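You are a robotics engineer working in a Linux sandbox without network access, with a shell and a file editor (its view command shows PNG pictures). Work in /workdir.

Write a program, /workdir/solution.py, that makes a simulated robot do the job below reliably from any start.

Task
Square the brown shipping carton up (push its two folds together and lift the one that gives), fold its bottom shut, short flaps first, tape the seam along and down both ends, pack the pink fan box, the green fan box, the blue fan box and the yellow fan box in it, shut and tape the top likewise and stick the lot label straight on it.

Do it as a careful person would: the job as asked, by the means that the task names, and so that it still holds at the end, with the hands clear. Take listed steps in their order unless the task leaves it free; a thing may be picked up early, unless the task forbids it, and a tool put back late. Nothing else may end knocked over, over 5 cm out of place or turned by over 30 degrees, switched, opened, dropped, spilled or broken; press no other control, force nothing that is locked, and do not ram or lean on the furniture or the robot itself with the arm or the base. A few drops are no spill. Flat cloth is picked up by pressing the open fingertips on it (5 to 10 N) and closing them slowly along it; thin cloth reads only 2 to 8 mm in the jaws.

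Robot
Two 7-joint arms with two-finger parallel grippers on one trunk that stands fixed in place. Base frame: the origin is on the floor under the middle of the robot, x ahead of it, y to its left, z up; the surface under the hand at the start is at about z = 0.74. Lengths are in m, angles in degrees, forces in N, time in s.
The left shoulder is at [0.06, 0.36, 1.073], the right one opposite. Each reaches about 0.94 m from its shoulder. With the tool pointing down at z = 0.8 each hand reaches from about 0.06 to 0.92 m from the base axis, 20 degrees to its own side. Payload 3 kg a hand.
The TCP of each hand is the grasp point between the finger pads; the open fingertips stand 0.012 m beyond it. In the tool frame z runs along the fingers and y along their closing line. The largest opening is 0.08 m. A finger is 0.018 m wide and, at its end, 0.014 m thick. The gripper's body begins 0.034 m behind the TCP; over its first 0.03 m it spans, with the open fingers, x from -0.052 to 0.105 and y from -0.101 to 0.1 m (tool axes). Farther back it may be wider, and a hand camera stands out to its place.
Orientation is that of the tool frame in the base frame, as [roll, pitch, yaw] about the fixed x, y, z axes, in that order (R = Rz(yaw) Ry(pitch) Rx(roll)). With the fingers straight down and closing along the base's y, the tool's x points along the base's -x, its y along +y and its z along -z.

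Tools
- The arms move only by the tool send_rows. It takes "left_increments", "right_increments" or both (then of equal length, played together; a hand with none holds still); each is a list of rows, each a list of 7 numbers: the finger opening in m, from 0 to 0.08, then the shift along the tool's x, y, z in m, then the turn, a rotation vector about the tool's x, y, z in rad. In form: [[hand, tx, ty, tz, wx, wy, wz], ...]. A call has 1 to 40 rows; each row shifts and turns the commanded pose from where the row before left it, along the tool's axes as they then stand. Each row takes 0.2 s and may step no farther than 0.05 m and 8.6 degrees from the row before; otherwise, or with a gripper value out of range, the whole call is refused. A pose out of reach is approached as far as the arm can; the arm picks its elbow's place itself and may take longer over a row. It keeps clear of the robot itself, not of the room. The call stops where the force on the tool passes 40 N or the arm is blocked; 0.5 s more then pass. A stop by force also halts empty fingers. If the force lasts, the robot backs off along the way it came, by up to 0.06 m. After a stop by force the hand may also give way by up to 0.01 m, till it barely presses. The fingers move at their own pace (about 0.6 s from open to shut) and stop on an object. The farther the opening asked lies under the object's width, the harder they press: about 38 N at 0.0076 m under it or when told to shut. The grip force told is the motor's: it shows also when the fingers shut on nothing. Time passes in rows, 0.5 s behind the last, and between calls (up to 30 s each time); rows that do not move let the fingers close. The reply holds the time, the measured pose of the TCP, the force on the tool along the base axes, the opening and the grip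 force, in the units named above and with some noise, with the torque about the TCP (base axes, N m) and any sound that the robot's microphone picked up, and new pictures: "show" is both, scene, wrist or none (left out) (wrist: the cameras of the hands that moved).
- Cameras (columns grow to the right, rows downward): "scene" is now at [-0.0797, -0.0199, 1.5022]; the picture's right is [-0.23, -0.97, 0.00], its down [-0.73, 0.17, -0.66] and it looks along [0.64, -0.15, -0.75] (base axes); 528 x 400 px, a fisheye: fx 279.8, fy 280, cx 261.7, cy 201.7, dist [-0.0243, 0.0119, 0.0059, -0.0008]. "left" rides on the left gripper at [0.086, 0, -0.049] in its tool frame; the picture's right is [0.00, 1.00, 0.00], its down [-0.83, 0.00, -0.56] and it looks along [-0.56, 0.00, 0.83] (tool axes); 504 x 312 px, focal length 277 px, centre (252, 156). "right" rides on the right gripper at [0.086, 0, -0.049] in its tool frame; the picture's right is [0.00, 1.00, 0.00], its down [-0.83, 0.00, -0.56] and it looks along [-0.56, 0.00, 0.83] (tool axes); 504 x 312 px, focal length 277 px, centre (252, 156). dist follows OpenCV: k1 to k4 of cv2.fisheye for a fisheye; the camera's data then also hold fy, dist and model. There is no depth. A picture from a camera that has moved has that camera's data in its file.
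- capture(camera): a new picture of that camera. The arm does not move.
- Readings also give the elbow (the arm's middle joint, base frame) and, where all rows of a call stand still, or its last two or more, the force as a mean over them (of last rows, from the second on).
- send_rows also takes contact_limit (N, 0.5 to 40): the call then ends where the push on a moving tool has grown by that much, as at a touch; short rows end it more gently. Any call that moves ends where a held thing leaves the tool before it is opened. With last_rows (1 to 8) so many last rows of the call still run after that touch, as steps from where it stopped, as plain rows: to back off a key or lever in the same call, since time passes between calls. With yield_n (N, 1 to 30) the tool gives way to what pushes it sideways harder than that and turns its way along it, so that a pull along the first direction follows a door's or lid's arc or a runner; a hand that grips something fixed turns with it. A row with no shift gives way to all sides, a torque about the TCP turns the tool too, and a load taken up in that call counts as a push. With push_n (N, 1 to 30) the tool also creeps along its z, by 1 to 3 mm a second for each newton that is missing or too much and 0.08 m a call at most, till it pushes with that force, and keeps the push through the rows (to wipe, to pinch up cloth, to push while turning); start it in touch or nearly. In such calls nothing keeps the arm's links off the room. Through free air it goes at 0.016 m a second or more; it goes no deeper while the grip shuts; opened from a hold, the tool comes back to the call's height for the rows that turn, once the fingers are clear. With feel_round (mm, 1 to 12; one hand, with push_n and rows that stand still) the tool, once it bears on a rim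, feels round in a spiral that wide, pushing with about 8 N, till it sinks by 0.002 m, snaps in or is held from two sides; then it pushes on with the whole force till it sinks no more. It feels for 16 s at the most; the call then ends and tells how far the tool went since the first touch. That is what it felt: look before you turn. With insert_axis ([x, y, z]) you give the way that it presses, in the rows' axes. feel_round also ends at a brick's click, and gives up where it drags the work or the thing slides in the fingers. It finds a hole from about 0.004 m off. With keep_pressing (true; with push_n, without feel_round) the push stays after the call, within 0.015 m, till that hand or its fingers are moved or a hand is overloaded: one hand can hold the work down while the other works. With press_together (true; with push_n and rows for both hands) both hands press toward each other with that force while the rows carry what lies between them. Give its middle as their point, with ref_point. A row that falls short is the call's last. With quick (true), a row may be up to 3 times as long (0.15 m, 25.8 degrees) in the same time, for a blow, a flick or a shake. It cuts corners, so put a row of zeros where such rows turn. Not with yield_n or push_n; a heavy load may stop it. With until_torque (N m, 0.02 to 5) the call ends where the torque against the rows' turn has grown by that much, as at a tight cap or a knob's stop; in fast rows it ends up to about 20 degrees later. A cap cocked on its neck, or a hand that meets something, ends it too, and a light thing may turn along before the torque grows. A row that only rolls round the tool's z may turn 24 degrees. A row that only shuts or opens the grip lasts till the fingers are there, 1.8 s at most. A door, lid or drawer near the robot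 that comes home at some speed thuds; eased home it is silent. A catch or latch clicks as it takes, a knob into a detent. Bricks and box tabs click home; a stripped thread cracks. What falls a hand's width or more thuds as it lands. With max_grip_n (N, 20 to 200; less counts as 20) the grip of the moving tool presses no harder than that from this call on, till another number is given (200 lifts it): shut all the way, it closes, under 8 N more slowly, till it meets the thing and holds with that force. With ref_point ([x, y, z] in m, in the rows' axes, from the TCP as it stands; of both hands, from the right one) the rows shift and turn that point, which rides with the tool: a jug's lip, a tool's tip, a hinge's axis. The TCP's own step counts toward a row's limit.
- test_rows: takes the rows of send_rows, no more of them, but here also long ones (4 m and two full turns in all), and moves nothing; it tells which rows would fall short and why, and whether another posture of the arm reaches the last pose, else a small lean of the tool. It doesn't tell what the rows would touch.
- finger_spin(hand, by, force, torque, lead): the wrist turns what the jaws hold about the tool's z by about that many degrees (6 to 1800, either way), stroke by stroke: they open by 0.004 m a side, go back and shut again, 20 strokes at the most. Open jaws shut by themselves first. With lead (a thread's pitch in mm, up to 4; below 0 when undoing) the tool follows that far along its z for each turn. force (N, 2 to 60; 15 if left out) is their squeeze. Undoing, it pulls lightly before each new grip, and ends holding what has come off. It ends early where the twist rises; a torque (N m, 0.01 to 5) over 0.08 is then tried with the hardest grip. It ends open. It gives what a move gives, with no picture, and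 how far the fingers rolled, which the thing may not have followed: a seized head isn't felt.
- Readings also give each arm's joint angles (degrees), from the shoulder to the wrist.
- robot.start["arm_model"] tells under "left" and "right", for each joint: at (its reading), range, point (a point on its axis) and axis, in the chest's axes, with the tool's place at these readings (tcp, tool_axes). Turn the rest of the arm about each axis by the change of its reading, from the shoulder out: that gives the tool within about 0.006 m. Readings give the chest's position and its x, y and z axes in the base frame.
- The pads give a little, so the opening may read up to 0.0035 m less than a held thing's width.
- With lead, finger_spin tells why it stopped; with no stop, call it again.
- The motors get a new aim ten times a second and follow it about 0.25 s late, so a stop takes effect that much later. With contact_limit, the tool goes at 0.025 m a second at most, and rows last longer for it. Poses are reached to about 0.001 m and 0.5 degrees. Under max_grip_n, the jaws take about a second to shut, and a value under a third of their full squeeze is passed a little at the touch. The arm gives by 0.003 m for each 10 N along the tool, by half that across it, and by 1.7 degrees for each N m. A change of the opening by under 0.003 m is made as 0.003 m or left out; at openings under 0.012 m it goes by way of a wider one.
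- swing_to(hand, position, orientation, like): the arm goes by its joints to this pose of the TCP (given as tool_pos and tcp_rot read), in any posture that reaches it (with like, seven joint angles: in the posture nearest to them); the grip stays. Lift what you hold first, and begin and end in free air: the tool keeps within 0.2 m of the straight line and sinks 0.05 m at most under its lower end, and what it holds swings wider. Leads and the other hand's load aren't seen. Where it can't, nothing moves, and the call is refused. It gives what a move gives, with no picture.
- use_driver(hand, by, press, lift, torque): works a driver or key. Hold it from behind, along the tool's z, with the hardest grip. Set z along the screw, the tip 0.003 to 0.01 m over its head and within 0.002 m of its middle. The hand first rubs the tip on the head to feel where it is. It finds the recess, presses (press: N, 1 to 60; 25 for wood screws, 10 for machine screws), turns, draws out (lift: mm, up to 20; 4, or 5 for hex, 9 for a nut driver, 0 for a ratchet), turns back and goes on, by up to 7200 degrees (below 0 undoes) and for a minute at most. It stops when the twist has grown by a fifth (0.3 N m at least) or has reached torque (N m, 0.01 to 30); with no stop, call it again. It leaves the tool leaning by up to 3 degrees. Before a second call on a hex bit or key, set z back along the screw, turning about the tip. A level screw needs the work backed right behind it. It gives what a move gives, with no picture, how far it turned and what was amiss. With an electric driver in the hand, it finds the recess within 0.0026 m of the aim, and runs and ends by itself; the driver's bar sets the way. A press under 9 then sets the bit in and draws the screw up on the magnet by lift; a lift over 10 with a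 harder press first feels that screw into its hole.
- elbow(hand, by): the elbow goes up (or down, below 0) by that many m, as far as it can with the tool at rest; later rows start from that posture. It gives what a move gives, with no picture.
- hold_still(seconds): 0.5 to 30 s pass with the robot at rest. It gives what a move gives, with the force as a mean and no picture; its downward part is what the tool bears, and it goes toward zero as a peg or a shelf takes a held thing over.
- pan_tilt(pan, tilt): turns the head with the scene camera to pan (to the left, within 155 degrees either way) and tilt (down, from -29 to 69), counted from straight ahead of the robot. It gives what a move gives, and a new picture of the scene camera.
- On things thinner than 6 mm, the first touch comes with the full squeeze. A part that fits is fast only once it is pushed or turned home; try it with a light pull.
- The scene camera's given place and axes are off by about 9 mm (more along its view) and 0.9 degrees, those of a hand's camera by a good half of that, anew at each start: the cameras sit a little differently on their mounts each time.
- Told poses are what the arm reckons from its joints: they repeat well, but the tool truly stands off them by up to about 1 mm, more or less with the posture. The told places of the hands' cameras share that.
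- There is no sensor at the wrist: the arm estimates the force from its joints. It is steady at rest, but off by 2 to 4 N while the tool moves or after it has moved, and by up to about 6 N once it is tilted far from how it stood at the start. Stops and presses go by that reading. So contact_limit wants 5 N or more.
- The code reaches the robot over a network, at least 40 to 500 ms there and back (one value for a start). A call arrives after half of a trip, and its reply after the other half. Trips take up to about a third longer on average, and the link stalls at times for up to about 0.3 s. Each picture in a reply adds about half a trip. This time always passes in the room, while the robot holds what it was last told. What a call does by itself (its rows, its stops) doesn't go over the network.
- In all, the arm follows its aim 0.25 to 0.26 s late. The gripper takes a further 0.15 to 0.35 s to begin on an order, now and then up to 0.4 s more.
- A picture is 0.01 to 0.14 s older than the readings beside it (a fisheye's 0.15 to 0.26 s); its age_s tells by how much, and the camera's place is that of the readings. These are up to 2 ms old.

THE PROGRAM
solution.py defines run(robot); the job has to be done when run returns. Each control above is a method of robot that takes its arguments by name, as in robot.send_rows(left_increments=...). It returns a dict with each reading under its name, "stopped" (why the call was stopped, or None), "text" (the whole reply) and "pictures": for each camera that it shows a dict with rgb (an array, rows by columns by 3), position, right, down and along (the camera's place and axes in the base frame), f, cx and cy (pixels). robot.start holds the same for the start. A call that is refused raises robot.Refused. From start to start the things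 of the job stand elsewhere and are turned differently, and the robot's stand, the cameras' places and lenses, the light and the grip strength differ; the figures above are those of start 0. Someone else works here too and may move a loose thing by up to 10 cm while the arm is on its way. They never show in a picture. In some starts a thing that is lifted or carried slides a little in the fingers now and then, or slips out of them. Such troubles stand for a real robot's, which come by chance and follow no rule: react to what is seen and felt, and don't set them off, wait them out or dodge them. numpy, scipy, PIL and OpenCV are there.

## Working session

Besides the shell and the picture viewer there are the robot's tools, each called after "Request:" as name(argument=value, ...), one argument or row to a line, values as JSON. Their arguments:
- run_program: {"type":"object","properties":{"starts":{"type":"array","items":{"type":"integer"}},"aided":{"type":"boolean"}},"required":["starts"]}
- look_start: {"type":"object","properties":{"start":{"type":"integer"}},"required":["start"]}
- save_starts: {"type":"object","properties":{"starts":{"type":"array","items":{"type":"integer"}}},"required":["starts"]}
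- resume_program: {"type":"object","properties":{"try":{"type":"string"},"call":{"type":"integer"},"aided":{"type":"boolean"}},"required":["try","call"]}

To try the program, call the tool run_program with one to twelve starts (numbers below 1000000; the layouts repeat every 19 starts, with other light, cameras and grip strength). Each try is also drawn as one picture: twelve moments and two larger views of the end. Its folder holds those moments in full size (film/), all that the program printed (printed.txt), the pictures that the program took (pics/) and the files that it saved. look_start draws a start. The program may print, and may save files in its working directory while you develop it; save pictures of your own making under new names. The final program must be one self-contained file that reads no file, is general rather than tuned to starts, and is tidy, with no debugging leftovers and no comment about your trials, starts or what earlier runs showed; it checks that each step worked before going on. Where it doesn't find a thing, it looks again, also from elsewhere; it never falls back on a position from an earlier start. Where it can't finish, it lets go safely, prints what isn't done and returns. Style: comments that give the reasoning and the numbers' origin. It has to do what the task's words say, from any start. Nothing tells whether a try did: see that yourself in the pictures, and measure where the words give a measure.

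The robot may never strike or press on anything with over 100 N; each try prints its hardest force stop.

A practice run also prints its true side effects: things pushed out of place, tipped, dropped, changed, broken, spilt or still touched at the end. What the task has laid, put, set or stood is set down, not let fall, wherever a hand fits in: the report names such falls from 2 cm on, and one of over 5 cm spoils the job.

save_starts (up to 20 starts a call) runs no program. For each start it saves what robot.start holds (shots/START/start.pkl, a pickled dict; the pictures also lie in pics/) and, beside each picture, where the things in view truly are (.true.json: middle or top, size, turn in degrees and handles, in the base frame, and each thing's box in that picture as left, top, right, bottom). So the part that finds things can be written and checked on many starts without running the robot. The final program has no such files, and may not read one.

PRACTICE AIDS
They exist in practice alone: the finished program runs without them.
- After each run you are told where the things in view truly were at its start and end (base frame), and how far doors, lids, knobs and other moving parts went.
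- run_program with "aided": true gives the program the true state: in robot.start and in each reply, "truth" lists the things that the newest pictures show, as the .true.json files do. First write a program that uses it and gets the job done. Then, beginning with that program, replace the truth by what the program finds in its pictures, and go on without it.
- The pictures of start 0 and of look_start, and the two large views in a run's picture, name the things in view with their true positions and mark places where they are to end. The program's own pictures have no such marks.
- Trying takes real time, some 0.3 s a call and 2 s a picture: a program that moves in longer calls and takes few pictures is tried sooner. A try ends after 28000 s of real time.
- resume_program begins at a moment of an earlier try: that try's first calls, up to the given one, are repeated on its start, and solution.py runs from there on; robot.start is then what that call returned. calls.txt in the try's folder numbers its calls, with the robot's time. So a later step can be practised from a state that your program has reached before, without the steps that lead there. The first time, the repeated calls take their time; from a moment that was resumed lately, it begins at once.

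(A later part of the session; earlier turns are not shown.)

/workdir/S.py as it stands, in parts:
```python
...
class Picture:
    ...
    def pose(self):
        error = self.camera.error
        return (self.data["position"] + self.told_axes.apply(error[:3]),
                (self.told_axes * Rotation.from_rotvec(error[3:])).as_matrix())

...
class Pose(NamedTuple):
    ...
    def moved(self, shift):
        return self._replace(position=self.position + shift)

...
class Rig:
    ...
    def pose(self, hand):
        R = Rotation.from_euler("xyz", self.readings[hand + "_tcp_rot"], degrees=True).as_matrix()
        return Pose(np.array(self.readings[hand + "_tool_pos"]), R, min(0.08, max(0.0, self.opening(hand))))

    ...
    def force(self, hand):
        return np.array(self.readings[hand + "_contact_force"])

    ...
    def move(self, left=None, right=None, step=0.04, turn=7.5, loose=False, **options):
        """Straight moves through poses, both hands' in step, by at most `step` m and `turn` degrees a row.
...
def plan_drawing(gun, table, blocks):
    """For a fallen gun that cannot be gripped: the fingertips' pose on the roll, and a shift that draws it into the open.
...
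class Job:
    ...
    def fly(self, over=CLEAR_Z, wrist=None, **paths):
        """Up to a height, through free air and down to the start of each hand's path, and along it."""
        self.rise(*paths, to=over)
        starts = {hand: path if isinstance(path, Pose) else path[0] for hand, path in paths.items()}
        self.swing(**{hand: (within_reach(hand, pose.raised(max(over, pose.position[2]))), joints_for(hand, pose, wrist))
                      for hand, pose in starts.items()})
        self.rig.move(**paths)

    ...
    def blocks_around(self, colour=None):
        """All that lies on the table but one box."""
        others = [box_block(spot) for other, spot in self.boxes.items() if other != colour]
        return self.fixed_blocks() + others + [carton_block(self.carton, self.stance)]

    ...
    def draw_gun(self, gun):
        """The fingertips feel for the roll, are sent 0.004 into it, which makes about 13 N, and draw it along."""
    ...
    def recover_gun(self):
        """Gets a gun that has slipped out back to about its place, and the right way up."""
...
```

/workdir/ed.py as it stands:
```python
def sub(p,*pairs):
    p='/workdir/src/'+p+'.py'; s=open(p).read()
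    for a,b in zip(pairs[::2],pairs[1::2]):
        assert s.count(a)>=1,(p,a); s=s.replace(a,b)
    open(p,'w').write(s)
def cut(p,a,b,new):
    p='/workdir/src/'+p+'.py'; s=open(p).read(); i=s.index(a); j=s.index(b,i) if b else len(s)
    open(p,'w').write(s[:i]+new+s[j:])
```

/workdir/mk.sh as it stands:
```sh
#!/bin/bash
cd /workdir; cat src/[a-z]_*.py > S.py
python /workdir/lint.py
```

```bash
cd /workdir && sed -n 345,904p src/g_job.py
```

```text
    # ------------------------------------------------------------ squaring and turning

    def square_up(self):
        """The creases spring back by some 45 degrees, so the walls are bent to 135, or farther if that was too little."""
        if self.stance is None:
            self.make_room()
        bend = 135
        for _ in range(4):
            if self.stance and self.skew < 5:
                return
            self.raise_fold(bend)
            if self.skew < 20:
                bend = min(155, bend + self.skew)
        raise Trouble("the carton does not stay square")

    def raise_fold(self, bend):
        """Pushes the two folds together and lifts the right one, which gives; a leaning tube is taken up where it stands."""
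        rig, start, flat = self.rig, 0, self.carton
        if self.stance:
            start = 90 - self.skew
            flat = shifted(self.carton, END_WALL / 2 * cosd(start) - lower_wall(RAISED))

        def folds(*keys):
            if not start:
                return both(raising, *[(flat, *key) for key in keys])
            # The left hand could not reach much farther, so now the lower wall stays put and the right fold swings round it.
            return {"left": [raising(1, flat, max(angle, RAISED), *rest) for angle, *rest in keys],
                    "right": [raising(-1, shifted(flat, lower_wall(RAISED) - lower_wall(angle)), angle, *rest) for angle, *rest in keys]}

        self.fly(**folds((start, -0.014, 0.1), (start, -0.012, 0.025)))
        self.confirm()
        rig.move(**folds((start, -0.008)), step=0.005)
        self.carton, self.stance, self.skew = shifted(flat, lower_wall(RAISED)), TUBE, 0
        # 0.009 of squeeze from each side is about 23 N, enough to start the buckling; less holds the fold later.
        rig.move(**folds((start, np.interp(start, (10, 25, 76), (0.009, 0.004, 0)))), step=0.002)
        way = ((4, 0.009), (10, 0.009), (15, 0.006), (25, 0.004), (40, 0.003), (50, 0.002), (60, 0.002), (RAISED, 0.002),
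               (76, 0), (82, 0), (90, 0), (102, 0))
        rig.move(**folds(*[key for key in way if key[0] > start]), step=0.004)
        rig.move(left=[raising(1, flat, 102, -out, up) for out, up in ((0.02, 0.01), (0.05, 0.1), (0.13, 0.25))], step=0.02)
        rig.move(right=[leaning_over(flat, a) for a in np.linspace(102, bend, 6)], step=0.005)
        rig.wait(6)
        rig.move(right=[leaning_over(flat, a, 0.1775) for a in np.linspace(bend, 90, 6)] + [leaning_over(flat, 80, 0.2145)], step=0.006)
        self.measure()

    def at_ends(self, point, roll, tilt, *keys):
        """Both hands' paths at the carton's end walls, through pairs of a height and a distance from the middle."""
        return both(at_end, *[(np.append(point[:2], z), self.carton[2], roll, half, tilt) for z, half in keys])

    def clasp(self, point, roll, tilt):
        """Takes the carton between the hands. Each is sent 0.006 into its end wall, which the arms' give makes about 13 N."""
        rig, hands = self.rig, partial(self.at_ends, point, roll, tilt)
        self.fly(**hands((CLEAR_Z, 0.19), (TURN_Z, 0.15), (point[2], 0.14)))
        self.confirm()
        rig.move(**hands((point[2], 0.131)), step=0.005)
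        free = rig.force("left") - rig.force("right")
        rig.move(**hands((point[2], CLASPED)), step=0.003)
        if (rig.force("left") - rig.force("right") - free) @ heading(self.carton[2]) / 2 < 6:
            raise Trouble("the hands did not feel the carton between them")

    def unclasp(self, point, tilt):
        self.rig.move(**self.at_ends(point, 0, tilt, (point[2], 0.13)), step=0.004)
        self.rig.move(**self.at_ends(point, 0, tilt, (point[2], 0.145), (1.0, 0.16)))
        self.rig.move(**self.at_ends(point, 0, 30, (CLEAR_Z, 0.2)))
        self.measure()

    def turn(self, turn):
        """Turns the carton's near side up, and sets it down at the work spot."""
        if self.stance == turn.after:
            return
        rig, start, goal = self.rig, self.carton, landing(turn, self.work)
        self.clear_away(*turn_uses(turn, start, goal, turn.tilt), *work_uses(self.work))
        first, last = turn_grips(turn, start, goal)
        self.clasp(first, -90, 6)
        rig.move(**both(at_end, (first + Z * 0.02, start[2], -90, CLASPED)), step=0.01)
        turning = [(np.append((first + (last - first) * share)[:2], TURN_Z), start[2] + (goal[2] - start[2]) * share,
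                    90 * share - 90, CLASPED) for share in np.linspace(0, 1, 19)]
        try:
            rig.move(**both(at_end, *turning, (last + Z * 0.035, goal[2], 0, CLASPED)), step=0.02)
        except Trouble:  # it is set down as it stood before the hands let go
            rig.move(**both(at_end, turning[0], (first, start[2], -90, CLASPED)), step=0.01)
            raise
        rig.move(**both(at_end, *[(last + Z * 0.035 * (1 - share), goal[2], 0, CLASPED, 6 + (turn.tilt - 6) * min(1, share * 1.15))
                                  for share in np.linspace(0, 1, 13)[1:]]), step=0.003)
        self.carton, self.stance, self.flaps = goal, turn.after, OPEN
        self.unclasp(last, turn.tilt)

    def fetch(self):
        """The arms have room to work on the carton only near the work spot, so one that has strayed is carried back."""
        if apart(self.carton, self.work) < 0.025:
            return
        start, work, height = self.carton, self.work, self.stance.height + 0.025
        self.clasp(axes(start, height)[0], 0, 25)
        for spot, lift, step in ((start, 0.03, 0.008), (work, 0.03, 0.008), (work, 0, 0.003)):  # it sags by half of the lift
            self.rig.move(**both(at_end, (axes(spot, height + lift)[0], spot[2], 0, CLASPED, 25)), step=step, turn=2)
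        self.carton = work
        self.unclasp(axes(work, height)[0], 25)

    # ------------------------------------------------------------ flaps

    def fold_short_flaps(self):
        """A flap springs back by about 49 degrees, so each is held at 136, deep in the empty carton."""
        def keys(*pairs):
            return both(on_short_flap, *[(self.carton, *pair) for pair in pairs])

        self.fetch()
        self.fly(**keys((-0.02, 0.17), (-0.015, 0.1)))
        self.confirm()
        self.rig.move(**keys((-0.015, 0.07), (0, 0.07), (0.025, 0.063), (0.045, 0.048), (0.057, 0.025), (0.06, 0.002)), step=0.008)
        deep = (0.06, -0.03), (0.05, -0.033), (0.042, -0.036), (0.036, -0.038)
        self.rig.move(**keys(*deep), step=0.004)
        self.rig.wait(12)
        self.rig.move(**keys(*deep[-2::-1], (0.06, 0.01)), step=0.006)
        self.rig.move(**keys((0.06, 0.06), (0.03, 0.15)))
        self.flaps = (85, 0, 85, 0)
        self.measure()
        if min(self.flaps[::2]) < 40:  # between the upright long flaps a lying one shows little of its angle
            raise Trouble("a short flap has not stayed down")

    def long_flap_path(self, side, *keys):
        return [on_long_flap(side, self.carton, self.stance, *key) for key in keys]

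    def fly_over_long_flaps(self, angles):
        """Each hand comes from its own end to above its long flap, which stands at an angle."""
        self.fetch()
        poses = {hand: on_long_flap(SIDE[hand], self.carton, self.stance, angle, off=0.02) for hand, angle in zip(HANDS, angles)}
        self.fly(**{hand: pose.moved(Z * 0.16 + heading(self.carton[2]) * 0.12 * SIDE[hand]) for hand, pose in poses.items()})
        return {hand: [pose.moved(Z * 0.1), pose] for hand, pose in poses.items()}

    def release_long_flaps(self):
        """After a while under the fingers the flaps stay at about 50 degrees, low enough for one hand to press both."""
        self.rig.wait(10)
        _, e, f = axes(self.carton)
        self.rig.move(**{hand: [self.rig.aim[hand].moved(Z * 0.1 - f * 0.03 * side + e * out * side) for out in (0, 0.12)]
                         for hand, side in SIDE.items()}, step=0.015)
        self.flaps = FOLDED
        self.measure()
        if min(self.flaps[::2]) < 60 or min(self.flaps[1::2]) < 40:
            raise Trouble("the flaps have not stayed folded")

    def fold_long_flaps(self):
        for hand, descent in self.fly_over_long_flaps((0, 0)).items():
            self.rig.move(**{hand: descent})
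        keys = [(angle,) for angle in range(0, 61, 10)] + [(angle, 0.047) for angle in (66, 75, 84)]
        self.rig.move(**{hand: self.long_flap_path(side, *keys) for hand, side in SIDE.items()}, step=0.008)
        self.release_long_flaps()

    def fold_short_top_flaps(self):
        """The boxes leave no room to overbend the short flaps. So one finger of each hand holds its short flap down
        while the other draws the far long flap over both; that flap then keeps them down.
        """
        rig = self.rig

        def corners(*keys):
            return both(at_corner, *[(self.carton, *key) for key in keys])

        self.fetch()
        self.fly(**corners((-0.08, 0.2, 0.023, -25), (-0.03, 0.1, 0.023, -25), (-0.015, 0.05, 0.023, -25)))
        self.confirm()
        short = (0, 0.05), (0.02, 0.045), (0.024, 0.03), (0.024, 0.01), (0.024, -0.008)
        rig.move(**corners(*[(*pair, 0.023, -25) for pair in short]), step=0.005)
        rig.move(**corners(*[(0.024, -0.008, 0.023, -25 - 18 * min(1, 2 * share), 0.08 - 0.06 * share)
                             for share in np.linspace(0, 1, 16)[1:]]), loose=True)
        # The far finger, 0.034 from the near one's back, now stays put on its flap while the near one slips out.
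        height, across = 0.034 * sind(43) - 0.008, 0.034 * cosd(43) + 0.023
        rig.move(**corners(*[(0.024, height, across, -43 + 36 * min(1, 1.6 * share), 0.02 + 0.044 * share, True)
                             for share in np.linspace(0, 1, 13)[1:]]), loose=True)
        rig.move(**corners((0.024, 0.004, across - 0.003, -7, 0.064, True)), step=0.003, loose=True)
        rig.wait(6)
        away = (0.024, 0.03, 0.055), (0, 0.08, 0.06), (-0.05, 0.15, 0.05), (-0.08, 0.22, 0.05)
        rig.move(**corners(*[(*key, -7, 0.064, True) for key in away]), step=0.01, loose=True)
        self.flaps = (88, 0, 88, 49)
        self.measure()
        if min(self.flaps[::2]) < 60 or self.flaps[3] < 35:
            raise Trouble("the short flaps have not stayed down")

    def fold_long_top_flaps(self):
        """The right hand presses the far flap home and so holds the carton against the push on the near one."""
        rig, descents = self.rig, self.fly_over_long_flaps((0, 30))
        rig.move(right=descents["right"])
        rig.move(right=self.long_flap_path(-1, (35,), (50,), (60,), (66, 0.05), (75, 0.05), (85, 0.05), (90, 0.05, -0.006)), step=0.008)
        rig.move(left=descents["left"])
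        keys = [(angle,) for angle in range(0, 61, 10)] + [(angle, 0.047) for angle in (66, 75, 86)]
        rig.move(left=self.long_flap_path(1, *keys), step=0.008)
        self.release_long_flaps()

    # ------------------------------------------------------------ tape

    def sight_gun(self):
        """Brings the open fingers over the gun's handle, looking on the way down, and tells if the gun has stayed put."""
        rig = self.rig
        self.fly(right=pivoting(self.gun, NOMINAL_HOLD, 0).opened(0.05).raised(0.92))
        for z, look in ((0.92, self.refit), (0.815, self.still_there)):
            spot = self.gun
            pose = pivoting(spot, NOMINAL_HOLD, 0).opened(0.05)
            rig.move(right=[pose.raised(rig.aim["right"].position[2]), pose.raised(z)])
            gun = lying("gun", GUN + Z * GUN_Z, spot)
            seen = look(gun, "right", "scene")
            self.gun = (gun if seen else self.locate("the tape gun", find_gun)).spot
            if not seen or apart(self.gun, spot) > 0.012:
                return False
        return True

    def take_gun(self, way):
        """Grips the handle loosely, lets the gun swing nose down in the jaws along a way, grips it hard and tells if it has it."""
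        rig, first = self.rig, way[0].opened(0.05)
        with contextlib.suppress(Touched, Dropped):
            rig.move(right=[first.moved(-0.04 * first.R[:, 2]), first], step=0.005, contact_limit=10)
            if 0.016 < rig.grip("right", 0, 20) < 0.028:  # the handle is 0.022 wide
                self.gun_out, self.hold, self.put_back = True, NOMINAL_HOLD, self.withdraw_gun
                rig.move(right=way[1:], step=0.012)
                if rig.grip("right", 0) > 0.016:
                    rig.move(right=rig.aim["right"].moved(Z * 0.05), step=0.015)
                    return True
        self.put_back = None
        rig.grip("right", 0.05)
        return False

    def pick_gun(self):
        """Takes the gun from its place. It fails once the gun has slipped out."""
        self.park("right")
        for _ in range(5):
            if not self.sight_gun():
                continue
            if not self.gun_out and apart(self.gun, self.gun_home) > 0.04:  # someone has given it a new place
                self.gun_home = self.gun
            if self.take_gun([pivoting(self.gun, NOMINAL_HOLD, pitch) for pitch in np.linspace(0, NOMINAL_HOLD[0], 16)]):
                return
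            if self.gun_out:
                raise Dropped("the tape gun has slipped out")
        raise Trouble("the tape gun could not be picked up")

    def draw_gun(self, gun):
        """The fingertips feel for the roll, are sent 0.004 into it, which makes about 13 N, and draw it along."""
        rig, (pose, shift) = self.rig, plan_drawing(gun, self.table, self.blocks_around())
        self.fly(right=[pose.moved(Z * 0.1), pose.moved(Z * 0.015)])
        with contextlib.suppress(Touched):
            rig.move(right=pose.moved(Z * -0.012), step=0.002, contact_limit=6)
        pressed = rig.aim["right"].moved(Z * -0.004)
        rig.move(right=[pressed, pressed.moved(shift), pressed.moved(shift + Z * 0.02)], step=0.003, loose=True)

    def recover_gun(self):
        """Gets a gun that has slipped out back to about its place, and the right way up."""
        rig = self.rig
        for _ in range(8):
            roll = find_roll(list(self.outlooks()), self.table)
            pictures = list(self.outlooks({"right": (roll, (-70, 10, 90))}))
            gun = find_fallen_gun(pictures, find_roll(pictures, self.table))
            self.gun = np.append(gun.position[:2], bearing(gun.R[:, 0]))
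            if gun.R[2, 2] > cosd(15) and apart(self.gun, self.gun_home) < 0.08:
                return
            try:
                way = plan_righting(gun, self.table, self.blocks_around())
            except NoRoom:
                self.draw_gun(gun)
                continue
            first = way[0].opened(0.05)
            self.fly(right=first.moved(-0.08 * first.R[:, 2]))
            if self.take_gun(way):
                beside = (gun.carrying(ROLLER) - axes(self.carton)[0]) @ heading(self.carton[2]) < -HALF_LENGTH - 0.06
                self.return_gun() if beside else self.withdraw_gun()
            if not self.gun_out:
                return
        raise Trouble("the tape gun could not be brought back")
< truncated lines 264-290 >
...gun", GUN + Z * GUN_Z, self.gun_home)
        self.gun_out = not (self.refit(gun, "right", "scene") and apart(gun.spot, self.gun_home) < 0.03)
        self.gun = gun.spot
        self.rise("right")

    def withdraw_gun(self):
        """From anywhere: the gun goes home high up once the left hand is out of the way."""
        if self.rig.opening("right") > 0.016:
            self.rig.grip("right", 0)
            self.rise("right", to=GUN_CLEAR_Z)
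            if self.rig.aim["left"].position[2] < 1.05:
                with contextlib.suppress(Trouble):
                    self.release_carton(0.08)  # flaps without tape spring up by 0.06
            self.return_gun()

    def follow_carton(self, *cameras):
        """The empty carton sways or slides under the hands, and the tape takes only within 0.012 of the seam."""
        carton = lying("card", SHUT_CARTON + Z * LEVELS[self.stance][2], self.carton)
        pictures = [self.rig.picture(name) for name in cameras]
        search(carton, pictures, [carton.values], (0.008, 0.008, 4))
        fit([carton], pictures, (0.01, 0.005, 0.003))
        if not found(carton, 0.35) or apart(carton.spot, self.carton) > 0.045:  # the gun hides much of it
            raise Trouble("the carton is not where it was")
        self.carton = carton.spot

    def hold_carton(self, along):
        """The left hand presses the long flaps down with about 19 N.

        It first swings into a posture whose wrist bulges away from the gun; a swing sags, so that is done beside the carton.
        """
        holder = partial(holding, self.carton, self.stance, along)
        self.fly(left=[holder(47, 0.025).moved(-axes(self.carton)[2] * out) for out in (0.13, 0)], over=TABLE, wrist=-175)
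        self.rig.move(left=[*map(holder, (47, 54, 62, 70, 80, 90)), holder(90, -0.012)], step=0.004, turn=2)
        if self.rig.pose("left").position[2] > holder(90, 0.004).position[2]:
            raise Trouble("the long flaps do not lie flat")
        self.follow_carton(*HANDS)

    def release_carton(self, height=0.02):
        """Straight towards the robot at first, which keeps the hand's camera 0.02 from the gun."""
        lifted = self.rig.aim["left"].raised(LEVELS[self.stance][2] + 0.015 + height)
        self.rig.move(left=[lifted, lifted.moved(Z * 0.005 - axes(self.carton)[2] * 0.13)], step=0.02)
        self.glide(left=standing_by(self.carton, self.stance), step=0.02)

    def start_strip(self, turn, held_at):
        """The left hand holds the flaps and the carton while the roller climbs an end and comes down on the seam.

        The climb works the handle out of the jaws by up to 0.015, so the roller is lowered till tape is heard coming off.
        """
        rig, hold = self.rig, self.hold
        self.hold_carton(held_at)
        spot = shifted(self.carton, 0, 0, turn)
        rig.move(right=[rolling(spot, self.stance, hold, *key) for key in ((0.18, 0, -78), (0.17, -0.05, -83))], step=0.008)
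        rig.move(right=up_the_end(spot, self.stance, hold, rig.readings["right_finger_force"]), step=0.003, turn=2)
        for slide in np.arange(0.017, -0.008, -0.003):
            self.hold = hold - np.array([0, slide, 0])
            rig.move(right=rolling(spot, self.stance, self.hold, 0.11, ON_SEAM, STEEP, 4), step=0.004)
            if "rip" in rig.readings["heard"]:
                return self.release_carton()
        self.hold = hold
        raise Trouble("the tape does not stick")

    def tape_from_left(self):
        """Up the left end and along the seam; lifting the gun then tears the tape on its blade."""
        rig = self.rig
        rig.move(right=gun_approach(self.carton, self.stance, self.hold), step=0.03)
        self.start_strip(0, -0.075)
        self.follow_carton("right")
        gun, way = partial(rolling, self.carton, self.stance, self.hold), np.linspace((0.105, STEEP), (-0.115, -55), 10)
        rig.move(right=[gun(along, ON_SEAM, pitch, 5.8) for along, pitch in way], step=0.008)
        rig.move(right=gun(-0.17, 0.08, -55), step=0.008)
        self.flaps = SHUT

    def tape_from_right(self):
        """Up the right end and lapped over the first strip."""
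        rig, turning = self.rig, gun_turning(self.carton, self.stance, self.hold)
        beside = rolling(shifted(self.carton, 0, 0, 180), self.stance, self.hold, 0.18, 0, -80)
        rig.move(right=[gun_approach(self.carton, self.stance, self.hold)[0], *turning, beside], step=0.02)
        self.start_strip(180, 0.06)
        gun = partial(rolling, shifted(self.carton, 0, 0, 180), self.stance, self.hold)
        rig.move(right=[gun(0.105, ON_SEAM, STEEP, 5.8), gun(0.08, ON_SEAM, STEEP, 5.8), gun(0.085, 0.1, STEEP)], step=0.008)
        rig.move(right=turning[::-1], step=0.02)

    def tape(self):
        """Tapes till nothing is bare. The tape should run 0.06 down the ends; if after five goes it does not, 0.04 will do."""
        for leg in (0.06,) * 5 + (0.04,) * 3:
            if self.gun_out:
                self.recover_gun()
                self.measure()
            bare = bare_parts(self.carton, LEVELS[self.stance][2], leg, self.pictures)
            if not bare and not self.gun_out:
                return
            self.fetch()
            self.pick_gun()
            self.measure_hold()
            for strip, needed in ((self.tape_from_left, bare - {"right end"}), (self.tape_from_right, "right end" in bare)):
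                if not needed:
                    continue
                if self.hold[1] < -0.139 or not 75 < self.hold[0] < 95:  # the handle, which ends at -0.152, has worked loose
                    break
                self.confirm()
                self.fly(left=standing_by(self.carton, self.stance))
                strip()
                self.measure_hold()
            self.return_gun()
            self.measure()
        raise Trouble("the tape does not stick")

    # ------------------------------------------------------------ packing

    def packed(self):
        """The colours that the left hand sees inside the carton, from above it."""
        self.fly(left=inside(self.carton, 1.02, 0, opening=0.08))
        picture = self.rig.picture("left")
        floor = grid(self.carton, np.arange(-0.115, 0.116, 0.005), np.arange(-0.08, 0.081, 0.005), 0.785)
        # A box's top covers 230 of these points; print and shadows take up to half of them.
        return [colour for colour in BOX_COLOURS if picture.sample(picture.mask(colour) * picture.clear, floor).sum() > 40]

    def pack(self, colour):
        """The first two boxes go to the ends, the others between them."""
        for _ in range(7):
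            if self.offered == colour and colour in self.packed():  # it may have got there in spite of trouble
                self.boxes.pop(colour, None)
                return self.measure()
            self.fetch()
            self.locate_boxes()
            try:
                grip = self.pick_box(colour, lambda spot: plan_grip(spot, PACKING_GRIPS, self.blocks_around(colour)))
                self.offered = colour
                self.lay_in(colour, grip, *PLACES[-len(self.boxes)])
            except NoRoom:
                self.move_box(colour, rims(self.carton_shape().quads()))
            except Dropped:
                self.put_back = None
        raise Trouble(f"the {colour} fan box could not be packed")

    def lay_in(self, colour, grip, side, along, pushed_to):
        rig = self.rig

        def at(z, along, roll=0, opening=0.0, across=0.027):
            return inside(self.carton, z, side * along, across, side * roll, opening)

        self.carry_box(at(0.99, 0.014, 13))
        box = carried(colour, FAN_BOX, rig.pose("left"), box_holding, (grip[1], grip[3], 0), (0.01, 0.005, 8))
        fit([box], [rig.picture("left")])
        # Box and hand share the 0.17 between the long walls only if it is held 0.009 to 0.045 beyond its middle.
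        if found(box) and not (0.011 < box.values[0] < 0.043 and abs(box.values[2]) < 12):
            return self.put_back()
        # The hand's body is nearly as long as the carton, so it gets off the middle only by leaning.
        rig.move(left=at(0.84, 0.014, 13), step=0.012)
        for along in (along, along - 0.006):  # a finger that lands on a packed box tries again nearer to the middle
            with contextlib.suppress(Touched):
                rig.move(left=[at(0.825, along, 13), at(0.783, along, 13)], step=0.005, contact_limit=10)
            if rig.pose("left").position[2] < 0.798:
                break
        rig.move(left=rig.pose("left").opened(0))  # this takes the wrist off a flap that it may have come to rest on
        rig.grip("left", 0.058)
        self.put_back = None
        rig.move(left=[at(0.815, along - 0.005, 13, 0.058), at(0.83, 0, 0, 0.058)], step=0.008)
        if pushed_to:  # the fingers go down shut beside the box and push it by opening
            opening = min(0.08, 2 * pushed_to)
            first, last = along - 0.039, pushed_to - 0.014 - opening / 2
            rig.grip("left", 0)
            with contextlib.suppress(Touched):
                rig.move(left=[at(0.82, first), at(0.777, first, across=0.024)], step=0.005, contact_limit=10)
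                shares = *np.linspace(0.1, 1, 10), 1, 1
                rig.move(left=[at(0.777, first + (last - first) * share, 0, opening * share, 0.024) for share in shares], loose=True)
            rig.move(left=at(0.8, last - 0.006, 0, opening - 0.01), step=0.01, loose=True)
        rig.move(left=at(1.0, 0, 0, None), step=0.03)

    # ------------------------------------------------------------ the label

    def sight_label(self):
        """Looks at the label from where the left hand is, and tells if it lies where it was thought to."""
        spot, label = self.label, lying("white", LABEL, self.label)
        seen = self.refit(label, "left", "scene")
        self.label = aligned((label if seen else self.locate("the label", find_label)).spot, spot)
        return seen and apart(self.label, spot) < 0.012

    def peel_label(self):
        """Slides the carton aside if need be, pinches the label's loose end and peels it off the feeder."""
        rig = self.rig
        for _ in range(4):
            self.fly(left=gaze(np.append(self.label[:2], LABEL_Z), self.label[2], 0.34, 15))
            if not self.sight_label():
                continue
            goal = plan_labelling(self.carton, self.label, self.table, self.fixed_blocks())
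            if goal is not self.carton:
                self.drag(goal, LEVELS[UPRIGHT][2] - 0.003)
            self.park("right")
            before = peeling(self.label, -0.035, 0.04)
            self.fly(left=[before.moved(Z * 0.12), before.moved(Z * 0.03)])
            if self.sight_label():
                break
        else:
            raise Trouble("the label does not stay in its place")
        rig.move(left=[peeling(self.label, pulled, 0.04) for pulled in (-0.035, 0)], step=0.005, contact_limit=10)
        rig.grip("left", 0)
        rig.move(left=[peeling(self.label, pulled) for pulled in (0.02, 0.06, 0.115)], step=0.004)
        rig.move(left=rig.aim["left"].moved(Z * 0.06 - heading(self.label[2]) * 0.03), step=0.01)
        self.park("left")
        left_behind = lying("white", LABEL, self.label)
        fit([left_behind], [rig.picture("scene")])
        if found(left_behind):
            raise Trouble("the label has stayed on the feeder")
        self.label_on = "hand"

    def lay_label(self):
        """The left hand lays the hanging end on and pays the label out; the right one holds that end down."""
        rig, lay, dab = self.rig, partial(laying, self.carton), partial(dabbing, self.carton)
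        self.fly(left=lay(0, 0.181), right=dab(-0.1, 0.1))
        self.confirm()
        rig.move(left=lay(0, 0.096), step=0.02)
        # The fingertips stay 0.099, the label's free length, from where its end has come down.
        way = (-0.0105, 0.0874), (-0.001, 0.076), (0.007, 0.0655), (0.0145, 0.055), (0.021, 0.045), (0.026, 0.032), (0.031, 0.028)
        rig.move(left=[lay(*key) for key in way], step=0.004)
        rig.move(right=[dab(-0.08, 0.04), dab(-0.052, 0.012)], step=0.02)
        rig.move(right=[dab(-0.052, -0.003), dab(-0.052, 0.005), dab(-0.03, 0.005), dab(-0.03, -0.003)], step=0.003)
        rig.grip("left", 0.014)
        self.label_on = "carton"
        rig.move(left=[lay(0.055, 0.028, 0.014), lay(0.09, 0.03, 0.014)], step=0.003)
        rig.move(left=lay(0.2, 0.15, 0.014))

    def stick_label(self):
        rig = self.rig
        if self.label_on == "feeder":
            self.peel_label()
        if self.label_on == "hand":
            self.lay_label()
        else:
            self.fly(right=dabbing(self.carton, -0.03, 0.03))
        for along in (-0.01, 0.01, 0.03, 0.045):
            rig.move(right=[rig.aim["right"].moved(Z * 0.015), *[dabbing(self.carton, along, z) for z in (0.012, -0.003)]], step=0.005)
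        self.measure()
        label = lying("white", LABEL + Z * (LEVELS[UPRIGHT][2] - LABEL_Z), shifted(self.carton, 0, -LABEL_ACROSS))
        fit([label], self.pictures)
        if not found(label) or abs(label.spot[2] - self.carton[2]) > 5:
            raise Trouble("the label does not lie straight on the carton")

    def attempt(self, step):
        """Does a step; after trouble the hands let go, the carton is looked at anew and the step is begun again."""
        for tries_left in (3, 2, 1, 0):
            try:
                if tries_left < 3 and self.carton is not None:
                    self.measure()
                return step()
            except Trouble as trouble:
                self.let_go()
                if not tries_left:
                    raise
                print(f"Trying again because {trouble}.")

    def steps(self):
        return [("look at the table", self.survey), ("square the carton up", self.square_up),
                ("stand it bottom up", partial(self.turn, TURNS[0])), ("fold the short bottom flaps", self.fold_short_flaps),
                ("fold the long bottom flaps", self.fold_long_flaps), ("tape the bottom", self.tape),
                ("lay it on its side", partial(self.turn, TURNS[1])), ("stand it upright", partial(self.turn, TURNS[2])),
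                *[(f"pack the {colour} fan box", partial(self.pack, colour)) for colour in BOX_COLOURS],
                ("fold the short top flaps", self.fold_short_top_flaps), ("fold the long top flaps", self.fold_long_top_flaps),
                ("tape the top", self.tape), ("stick the label on", self.stick_label),
                ("clear the hands", partial(self.park, *HANDS))]


def run(robot):
    job = Job(robot)
    steps = job.steps()
    for i, (_, step) in enumerate(steps):
        try:
            job.attempt(step)
        except Trouble as trouble:
            print(f"Stopped because {trouble}. Not done: " + "; ".join(name for name, _ in steps[i:]) + ".")
            return
```

```bash
cd /workdir && sed -n 607,637p src/g_job.py; grep -n "def plan_drawing" -A42 src/f_plan.py; grep -n "def plan_righting" -A28 src/f_plan.py; cat x72.py x73.py
```

```text
        raise Trouble("the tape gun could not be brought back")

    def measure_hold(self):
        """The gun may have slid in the jaws, so the left camera sees how it sits."""
        rig, (left, right) = self.rig, showing(self.work).values()
        self.carry("right", right, over=GUN_CLEAR_Z)
        self.fly(left=[watching(1, self.carton), within_reach("left", left)])
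        gun, pictures = carried("gun", GUN, rig.pose("right"), gun_holding, self.hold, (6, 0.006, 0.004)), [rig.picture("left")]
        rig.move(left=watching(1, self.carton))
        search(gun, pictures, [(self.hold[0] + turn, *self.hold[1:]) for turn in range(-20, 21, 5)], (3, 0.006, 0))
        fit([gun], pictures, (0.008, 0.005, 0.003))
        if not found(gun, 0.3):  # the tape and the roller are left out of its shape, and hide part of it from here
            raise Trouble("the tape gun does not sit in the hand as it should")
        self.hold = gun.values

    def return_gun(self):
        """Stands the gun on its nose at its place, lets it swing down flat in the loose jaws and sees how it lies."""
        rig, hold = self.rig, self.hold
        upright = pivoting(self.gun_home, hold, hold[0])
        self.carry("right", upright.moved(Z * 0.035), over=GUN_CLEAR_Z)
        with contextlib.suppress(Touched):  # a gun that has drooped meets the table sooner
            rig.move(right=upright.moved(Z * 0.002), step=0.004, contact_limit=10)
        rig.grip("right", 0, 20)
        rig.move(right=[pivoting(self.gun_home, hold, pitch) for pitch in np.linspace(hold[0], 0, 16)[1:]], step=0.012, loose=True)
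        rig.grip("right", 0.05)
        self.put_back = None
        self.rise("right", to=0.92)
        gun = lying("gun", GUN + Z * GUN_Z, self.gun_home)
        self.gun_out = not (self.refit(gun, "right", "scene") and apart(gun.spot, self.gun_home) < 0.03)
        self.gun = gun.spot
        self.rise("right")
282:def plan_drawing(gun, table, blocks):
283-    """For a fallen gun that cannot be gripped: the fingertips' pose on the roll, and a shift that draws it into the open.
284-
285-    One that stands on edge is drawn sideways, which lays it over.
286-    """
287-    roll, axis = gun.carrying(ROLL), gun.R[:, 2]
288-    body, handle = rims(gun.carrying(GUN)), np.append(gun.carrying(gun_holding(NOMINAL_HOLD).position), 0)[None]
289-    leeway = min(0.004, gap(body, blocks) - 0.004)
290-
291-    def tried(shift):
292-        yield (abs(unit(shift) @ axis) - 0.6) / 0.3 if abs(axis[2]) < 0.4 else 1
293-        for share in (0.25, 0.5, 0.75):
294-            yield (gap(body + np.append(shift * share, 0), blocks) - leeway) / 0.004 + 1
295-        yield min(gap(body + np.append(shift, 0), blocks) / 0.03, gap(handle + np.append(shift, 0), blocks) / 0.13)
296-        yield depth_on(table, roll + shift) / 0.16
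297-
298-    def tried_finger(pose):
299-        spheres = hand_spheres(gun.R.T @ (pose.position - gun.position) + Z * GUN_Z, gun.R.T @ pose.R, 0.0)[:-6]  # all but the fingers
300-        yield gap(spheres, gun_blocks((0, 0, 0))) / 0.008
301-        yield from trials([("right", pose), ("right", pose.moved(Z * 0.1)), ("right", pose.moved(shift))], blocks, 0.008)
302-
303-    shift = best_of([heading(a) * way for way in (0.08, 0.12, 0.16, 0.2) for a in range(0, 360, 15)], tried, "drawing the tape gun out")
304-    top = roll + Z / max(abs(axis[2]) / 0.026, math.hypot(*axis[:2]) / 0.054)
305-    opening = 0.035 if abs(axis[2]) > 0.9 else 0.0  # astride the hub's boss
306-    poses = [tip_at(top, down(yaw, lean), opening) for lean in (0, 15, 30) for yaw in range(0, 360, 20)]
307-    return best_of(poses, tried_finger, "a finger on the tape gun"), shift
270:def plan_righting(gun, table, blocks):
271-    """The most upright of the grips on a fallen gun's handle from which the hand can stand it on its nose."""
272-    def tried(way):
273-        first = way[0].opened(0.05)
274-        yield -first.R[2, 2] / cosd(45)
275-        yield from trials([("right", pose) for pose in (first, first.moved(-0.08 * first.R[:, 2]), *way[3::3])], blocks, 0.008)
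276-
277-    blocks = [*blocks, (table, (0, -TABLE_WIDTH, 0.7), (1, 0, TABLE - 0.002))]
278-    ways = [righting(gun, pitch) for pitch in range(0, 171, 10)]
279-    return best_of(sorted(ways, key=lambda way: way[0].R[2, 2]), tried, "the fingers at the tape gun", least=0.8)
280-
281-
282-def plan_drawing(gun, table, blocks):
283-    """For a fallen gun that cannot be gripped: the fingertips' pose on the roll, and a shift that draws it into the open.
284-
285-    One that stands on edge is drawn sideways, which lays it over.
286-    """
287-    roll, axis = gun.carrying(ROLL), gun.R[:, 2]
288-    body, handle = rims(gun.carrying(GUN)), np.append(gun.carrying(gun_holding(NOMINAL_HOLD).position), 0)[None]
289-    leeway = min(0.004, gap(body, blocks) - 0.004)
290-
291-    def tried(shift):
292-        yield (abs(unit(shift) @ axis) - 0.6) / 0.3 if abs(axis[2]) < 0.4 else 1
293-        for share in (0.25, 0.5, 0.75):
294-            yield (gap(body + np.append(shift * share, 0), blocks) - leeway) / 0.004 + 1
295-        yield min(gap(body + np.append(shift, 0), blocks) / 0.03, gap(handle + np.append(shift, 0), blocks) / 0.13)
296-        yield depth_on(table, roll + shift) / 0.16
297-
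298-    def tried_finger(pose):
def exp(job):
    rig = job.rig
    job.measure()
    for share in DROPS:
        LOG('DROP', share)
        try:
            job.fetch()
            job.pick_gun()
            goal = showing(job.work)['right']
            if share >= 1: job.measure_hold()
            else: rig.move(right=between(rig.aim['right'], goal, share), step=0.03)
            if share > 1: rig.move(right=between(rig.aim['right'], gun_approach(job.carton, job.stance, job.hold)[0], share - 1), step=0.03)
            rig.grip('right', 0.06)
            job.put_back = None
        except Trouble as t: LOG('T', t)
        try: raise Trouble('dropped on purpose')
        except Trouble: job.let_go()
        def rec():
            job.measure(); job.recover_gun(); job.measure()
        try: job.attempt(rec)
        except Trouble as t: LOG('TROUBLE', t); return
        LOG('BACK', job.gun_out, job.gun, job.gun_home)
DROPS = (1, 0.5, 1.4)
def G(job, tag):
    c = job.rig.robot.capture(camera='right'); t = {x['name']: x for x in c.get('truth') or []}.get('red tape gun', {})
    cv2.imwrite(f"q{tag}.png", c['pictures']['right']['rgb'][:, :, ::-1]); LOG('   GUN', tag, t.get('centre'), t.get('yaw'), t.get('tilt'))
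def exp(job):
    rig = job.rig; job.gun_out = True
    gun = Pose(np.array([0.639, -0.349, 0.767]), rot(Z, -15) @ rot(Y, -4) @ rot(X, 180))
    pose, shift = plan_drawing(gun, job.table, job.blocks_around())
    pose = pose.opened(0)
    job.fly(right=[pose.moved(Z * 0.1), pose.moved(Z * 0.02)])
    with contextlib.suppress(Touched): rig.move(right=pose.moved(Z * -0.012), step=0.002, contact_limit=6)
    G(job, 'a')
    for i in range(5):
        rig.move(right=rig.aim['right'].moved(Z * -0.002), step=0.002); rig.wait(0.5)
    G(job, 'b')
    for i in range(8):
        rig.move(right=rig.aim['right'].moved(Y * -0.006), step=0.002); G(job, 'c%d' % i)
```

```bash
cd /workdir && cat ed.py | head -30 && python3 - <<'E'
from ed import *
cut('g_job', '    def draw_gun(self, gun):', '    def recover_gun(self):', '''    def draw_gun(self, gun):
        """The fingertips feel for the roll, press on it and draw it along. A lying gun follows them from about 16 N on."""
        rig, (pose, shift) = self.rig, plan_drawing(gun, self.table, self.blocks_around())
        self.fly(right=[pose.moved(Z * 0.1), pose.moved(Z * 0.015)])
        free, press = rig.force("right")[2], 10 if abs(gun.R[2, 2]) < 0.4 else 17
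        with contextlib.suppress(Touched):
            rig.move(right=pose.moved(Z * -0.012), step=0.002, contact_limit=6)
        for _ in range(6):
            rig.move(right=rig.aim["right"].moved(Z * -0.002))
            if rig.force("right")[2] - free > press:
                break
        rig.move(right=[rig.aim["right"].moved(shift + Z * up) for up in (0, 0.03)], step=0.003, loose=True)

''')
sub('f_plan', 'opening = 0.035 if abs(axis[2]) > 0.9 else 0.0', 'opening = 0.035 if axis[2] > 0.9 else 0.0')
E
./mk.sh; sed -n 1,140p src/e_poses.py
```

```text
def sub(p,*pairs):
    p='/workdir/src/'+p+'.py'; s=open(p).read()
    for a,b in zip(pairs[::2],pairs[1::2]):
        assert s.count(a)>=1,(p,a); s=s.replace(a,b)
    open(p,'w').write(s)
def cut(p,a,b,new):
    p='/workdir/src/'+p+'.py'; s=open(p).read(); i=s.index(a); j=s.index(b,i) if b else len(s)
    open(p,'w').write(s[:i]+new+s[j:])


# ---------------------------------------------------------------- the hands' poses for each piece of work
# In these, `side` is +1 for the left hand or end and -1 for the right one. A finger's edge is 0.009 from its middle.

EDGE = 0.009
CLEAR_Z = 1.1  # hands swing about above the leaflet and the carton's tallest stance, both about 1.01
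GUN_CLEAR_Z = 1.3  # the gun hangs 0.27 under its hand
PARK = {"left": Pose(np.array([0.40, 0.40, 1.14]), down(-50)), "right": Pose(np.array([0.36, -0.58, 1.16]), down(40))}


def gaze(target, yaw, distance, lean=0):
    """Turns the hand's camera, which looks 34 degrees off the fingers, on a point."""
    R = down(yaw, lean)
    return Pose(target - distance * leaning(heading(yaw), 34 + lean) - R @ [0.086, 0, -0.049], R, 0.08)


def watching(side, spot, height=0.87):
    """Sees the carton, top and end wall, from beyond one end, and leaves the head its view."""
    return gaze(np.append(spot[:2], height), spot[2] + 90 + 90 * side, 0.42, 8)


def dragging(start, goal, share, height, offset=(0, 0)):
    """Both hands' shut fingers on a carton that is dragged, about a point off its middle; they are abreast half way.

    The left hand leans for more reach, and the right one turns its thin side to it.
    """
    middle = axes(shifted(start + (goal - start) * share, *offset), height)[0]
    across = 80 + (goal[2] - start[2]) * (share - 0.5)
    left, right = (middle + side * 0.09 * heading(across) for side in (1, -1))
    away = heading(bearing(left - SHOULDER["left"]))
    return {"left": tip_at(left, frame(leaning(away, 20), away), 0.0, -EDGE), "right": tip_at(right, down(across), 0.0)}


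def at_fold(side, spot, along, height, lean, flank):
    """A point of the fingers' flank (x, z in the tool's frame) at a fold of the carton; the hand leans to the left."""
    middle, e, f = axes(spot, height)
    R = frame(leaning(-e, lean), side * e)
    return Pose(middle + e * along - f * 0.015 - R @ [flank[0], 0, flank[1]], R, 0.04)


END_WALL, RAISED = 0.17, 72  # up to this angle of the end walls the left fingertips have room at the lower fold


def lower_wall(angle):
    """How far along the flat carton's e the lower wall's middle lies once the end walls stand at an angle."""
    return 0.0815 - END_WALL * (1 - cosd(min(angle, RAISED)))


def leaning_over(spot, angle, radius=0.1695):
    """The right hand on the tube's upper right edge, with the end walls at an angle; `spot` is the flat carton's.

    The fingers just touch at a radius of 0.1745 round the lower right edge; less presses the tube onto the table.
    """
    along = lower_wall(RAISED) - 0.12 - radius * cosd(angle - 4)
    return at_fold(-1, spot, along, TABLE + BOARD + radius * sind(angle - 4), 30, (0, 0))


def raising(side, spot, angle, squeeze, up=0.0):
    """The right fold goes straight up while the left hand follows the other; beyond RAISED it goes over to the left.

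    From 40 degrees on the hands lean: the left one stays clear of its wall, the right one comes to rest on its edge.
    Past 81 degrees the left hand backs off, but still keeps the tube from sliding away.
    """
    lean = min(30, max(0, angle - 40))
    if side > 0:
        along = lower_wall(angle) + 0.1225 + 0.0014 * max(0, angle - 81)
        # Leaning fingertips that rub on the table dig in, so they rise by 0.002 once the wall gives them a hold.
        height = np.interp(angle, (20, 40), (0.7415, 0.7435)) + 2 * EDGE * sind(0.8 * lean)
        pose = at_fold(1, spot, along, height, 0.8 * lean, (-EDGE, 0.012))
    elif angle <= RAISED:
        pose = at_fold(-1, spot, -0.2055, max(0.7535, 0.7475 + END_WALL * sind(angle)), lean, (-EDGE, 0))
    else:
        pose = leaning_over(spot, angle, np.interp(angle, (82, 102), (0.179, 0.1695)))  # pressed sooner, the fold jams
    return pose.moved(Z * up - side * squeeze * heading(spot[2]))


def at_end(side, point, azimuth, roll, half, tilt=6):
    """Fingertips against an end wall, `half` from the middle. Rolling from -90 to 0 turns the near side up.

    The left hand lags by 15 degrees, which lifts the far end of its body over the label feeder.
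    """
    e = heading(azimuth)
    up = rot(e, roll - 15 * (side > 0)) @ Z
    tilt *= cosd(roll)
    R = frame(-side * e * cosd(tilt) - up * sind(tilt), up)
    return tip_at(point + side * e * half + up * EDGE, R, 0.02, EDGE)


class Turn(NamedTuple):
    """A quarter turn: the grip (towards the robot, up) from the carton's middle, and how far beyond the work spot it lands."""
    before: Stance
    after: Stance
    grip: tuple
    beyond: float
    tilt: float  # the hands rise to this as they set the carton down, to keep the wrists off the table's things


TURNS = (Turn(TUBE, BOTTOM_UP, (0.02, 0.061), 0, 6), Turn(BOTTOM_UP, ON_SIDE, (0.02, 0.0235), 0.043, 6),
         Turn(ON_SIDE, UPRIGHT, (0.028, 0.058), 0, 25))
TURN_Z = 1.02  # the carton's far corner swings 0.22 under the grip
CLASPED = 0.1175  # the fingertips' distance from the middle of a carton that they carry


def landing(turn, work):
    return np.append(work[:2] + axes(work)[2][:2] * turn.beyond, work[2])


def turn_grips(turn, start, goal):
    near, up = turn.grip
    return (axes(start, turn.before.height + up)[0] - axes(start)[2] * near,
            axes(goal, turn.after.height + near + 0.0005)[0] + axes(goal)[2] * up)


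# Heights of the short flaps' hinges, of the long flaps' hinges and of the shut flaps' face.
LEVELS = {BOTTOM_UP: (0.923, 0.927, 0.929), UPRIGHT: (0.841, 0.843, 0.845)}
HINGE_ALONG, HINGE_ACROSS = 0.122, 0.087


def inside(spot, z, along, across=0.027, roll=0, opening=None):
    """Fingers down, closing along the seam. At 0.027 across, camera and body just fit between the long flaps."""
    middle, e, f = axes(spot, z)
    return Pose(middle + e * along + f * across, frame(leaning(e, roll), -f), opening)


def on_short_flap(side, spot, inward, height):
    """The back of the inner finger, 0.054 from the TCP, inside and above a short bottom flap's hinge."""
    return inside(spot, LEVELS[BOTTOM_UP][0] + height + 0.012, side * (HINGE_ALONG - inward + 0.054), opening=0.08)


def at_corner(side, spot, inward, height, across, roll, opening=0.08, far=False):
    """From beyond an end, one finger on the short top flap (the near one, or the far one's pad), one by the far flap."""
    middle, e, f = axes(spot, LEVELS[UPRIGHT][0] + height)
    up = rot(e, roll) @ Z
    R = frame(-side * e * cosd(20) - up * sind(20), up)
    finger = (opening / 2 if far else -opening / 2 - 0.014) * np.sign(R[:, 1] @ f)
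    return tip_at(middle + side * e * (HINGE_ALONG - inward) + f * across, R, opening, -EDGE, finger)


def on_long_flap(side, spot, stance, angle, radius=0.062, off=0.0):
```

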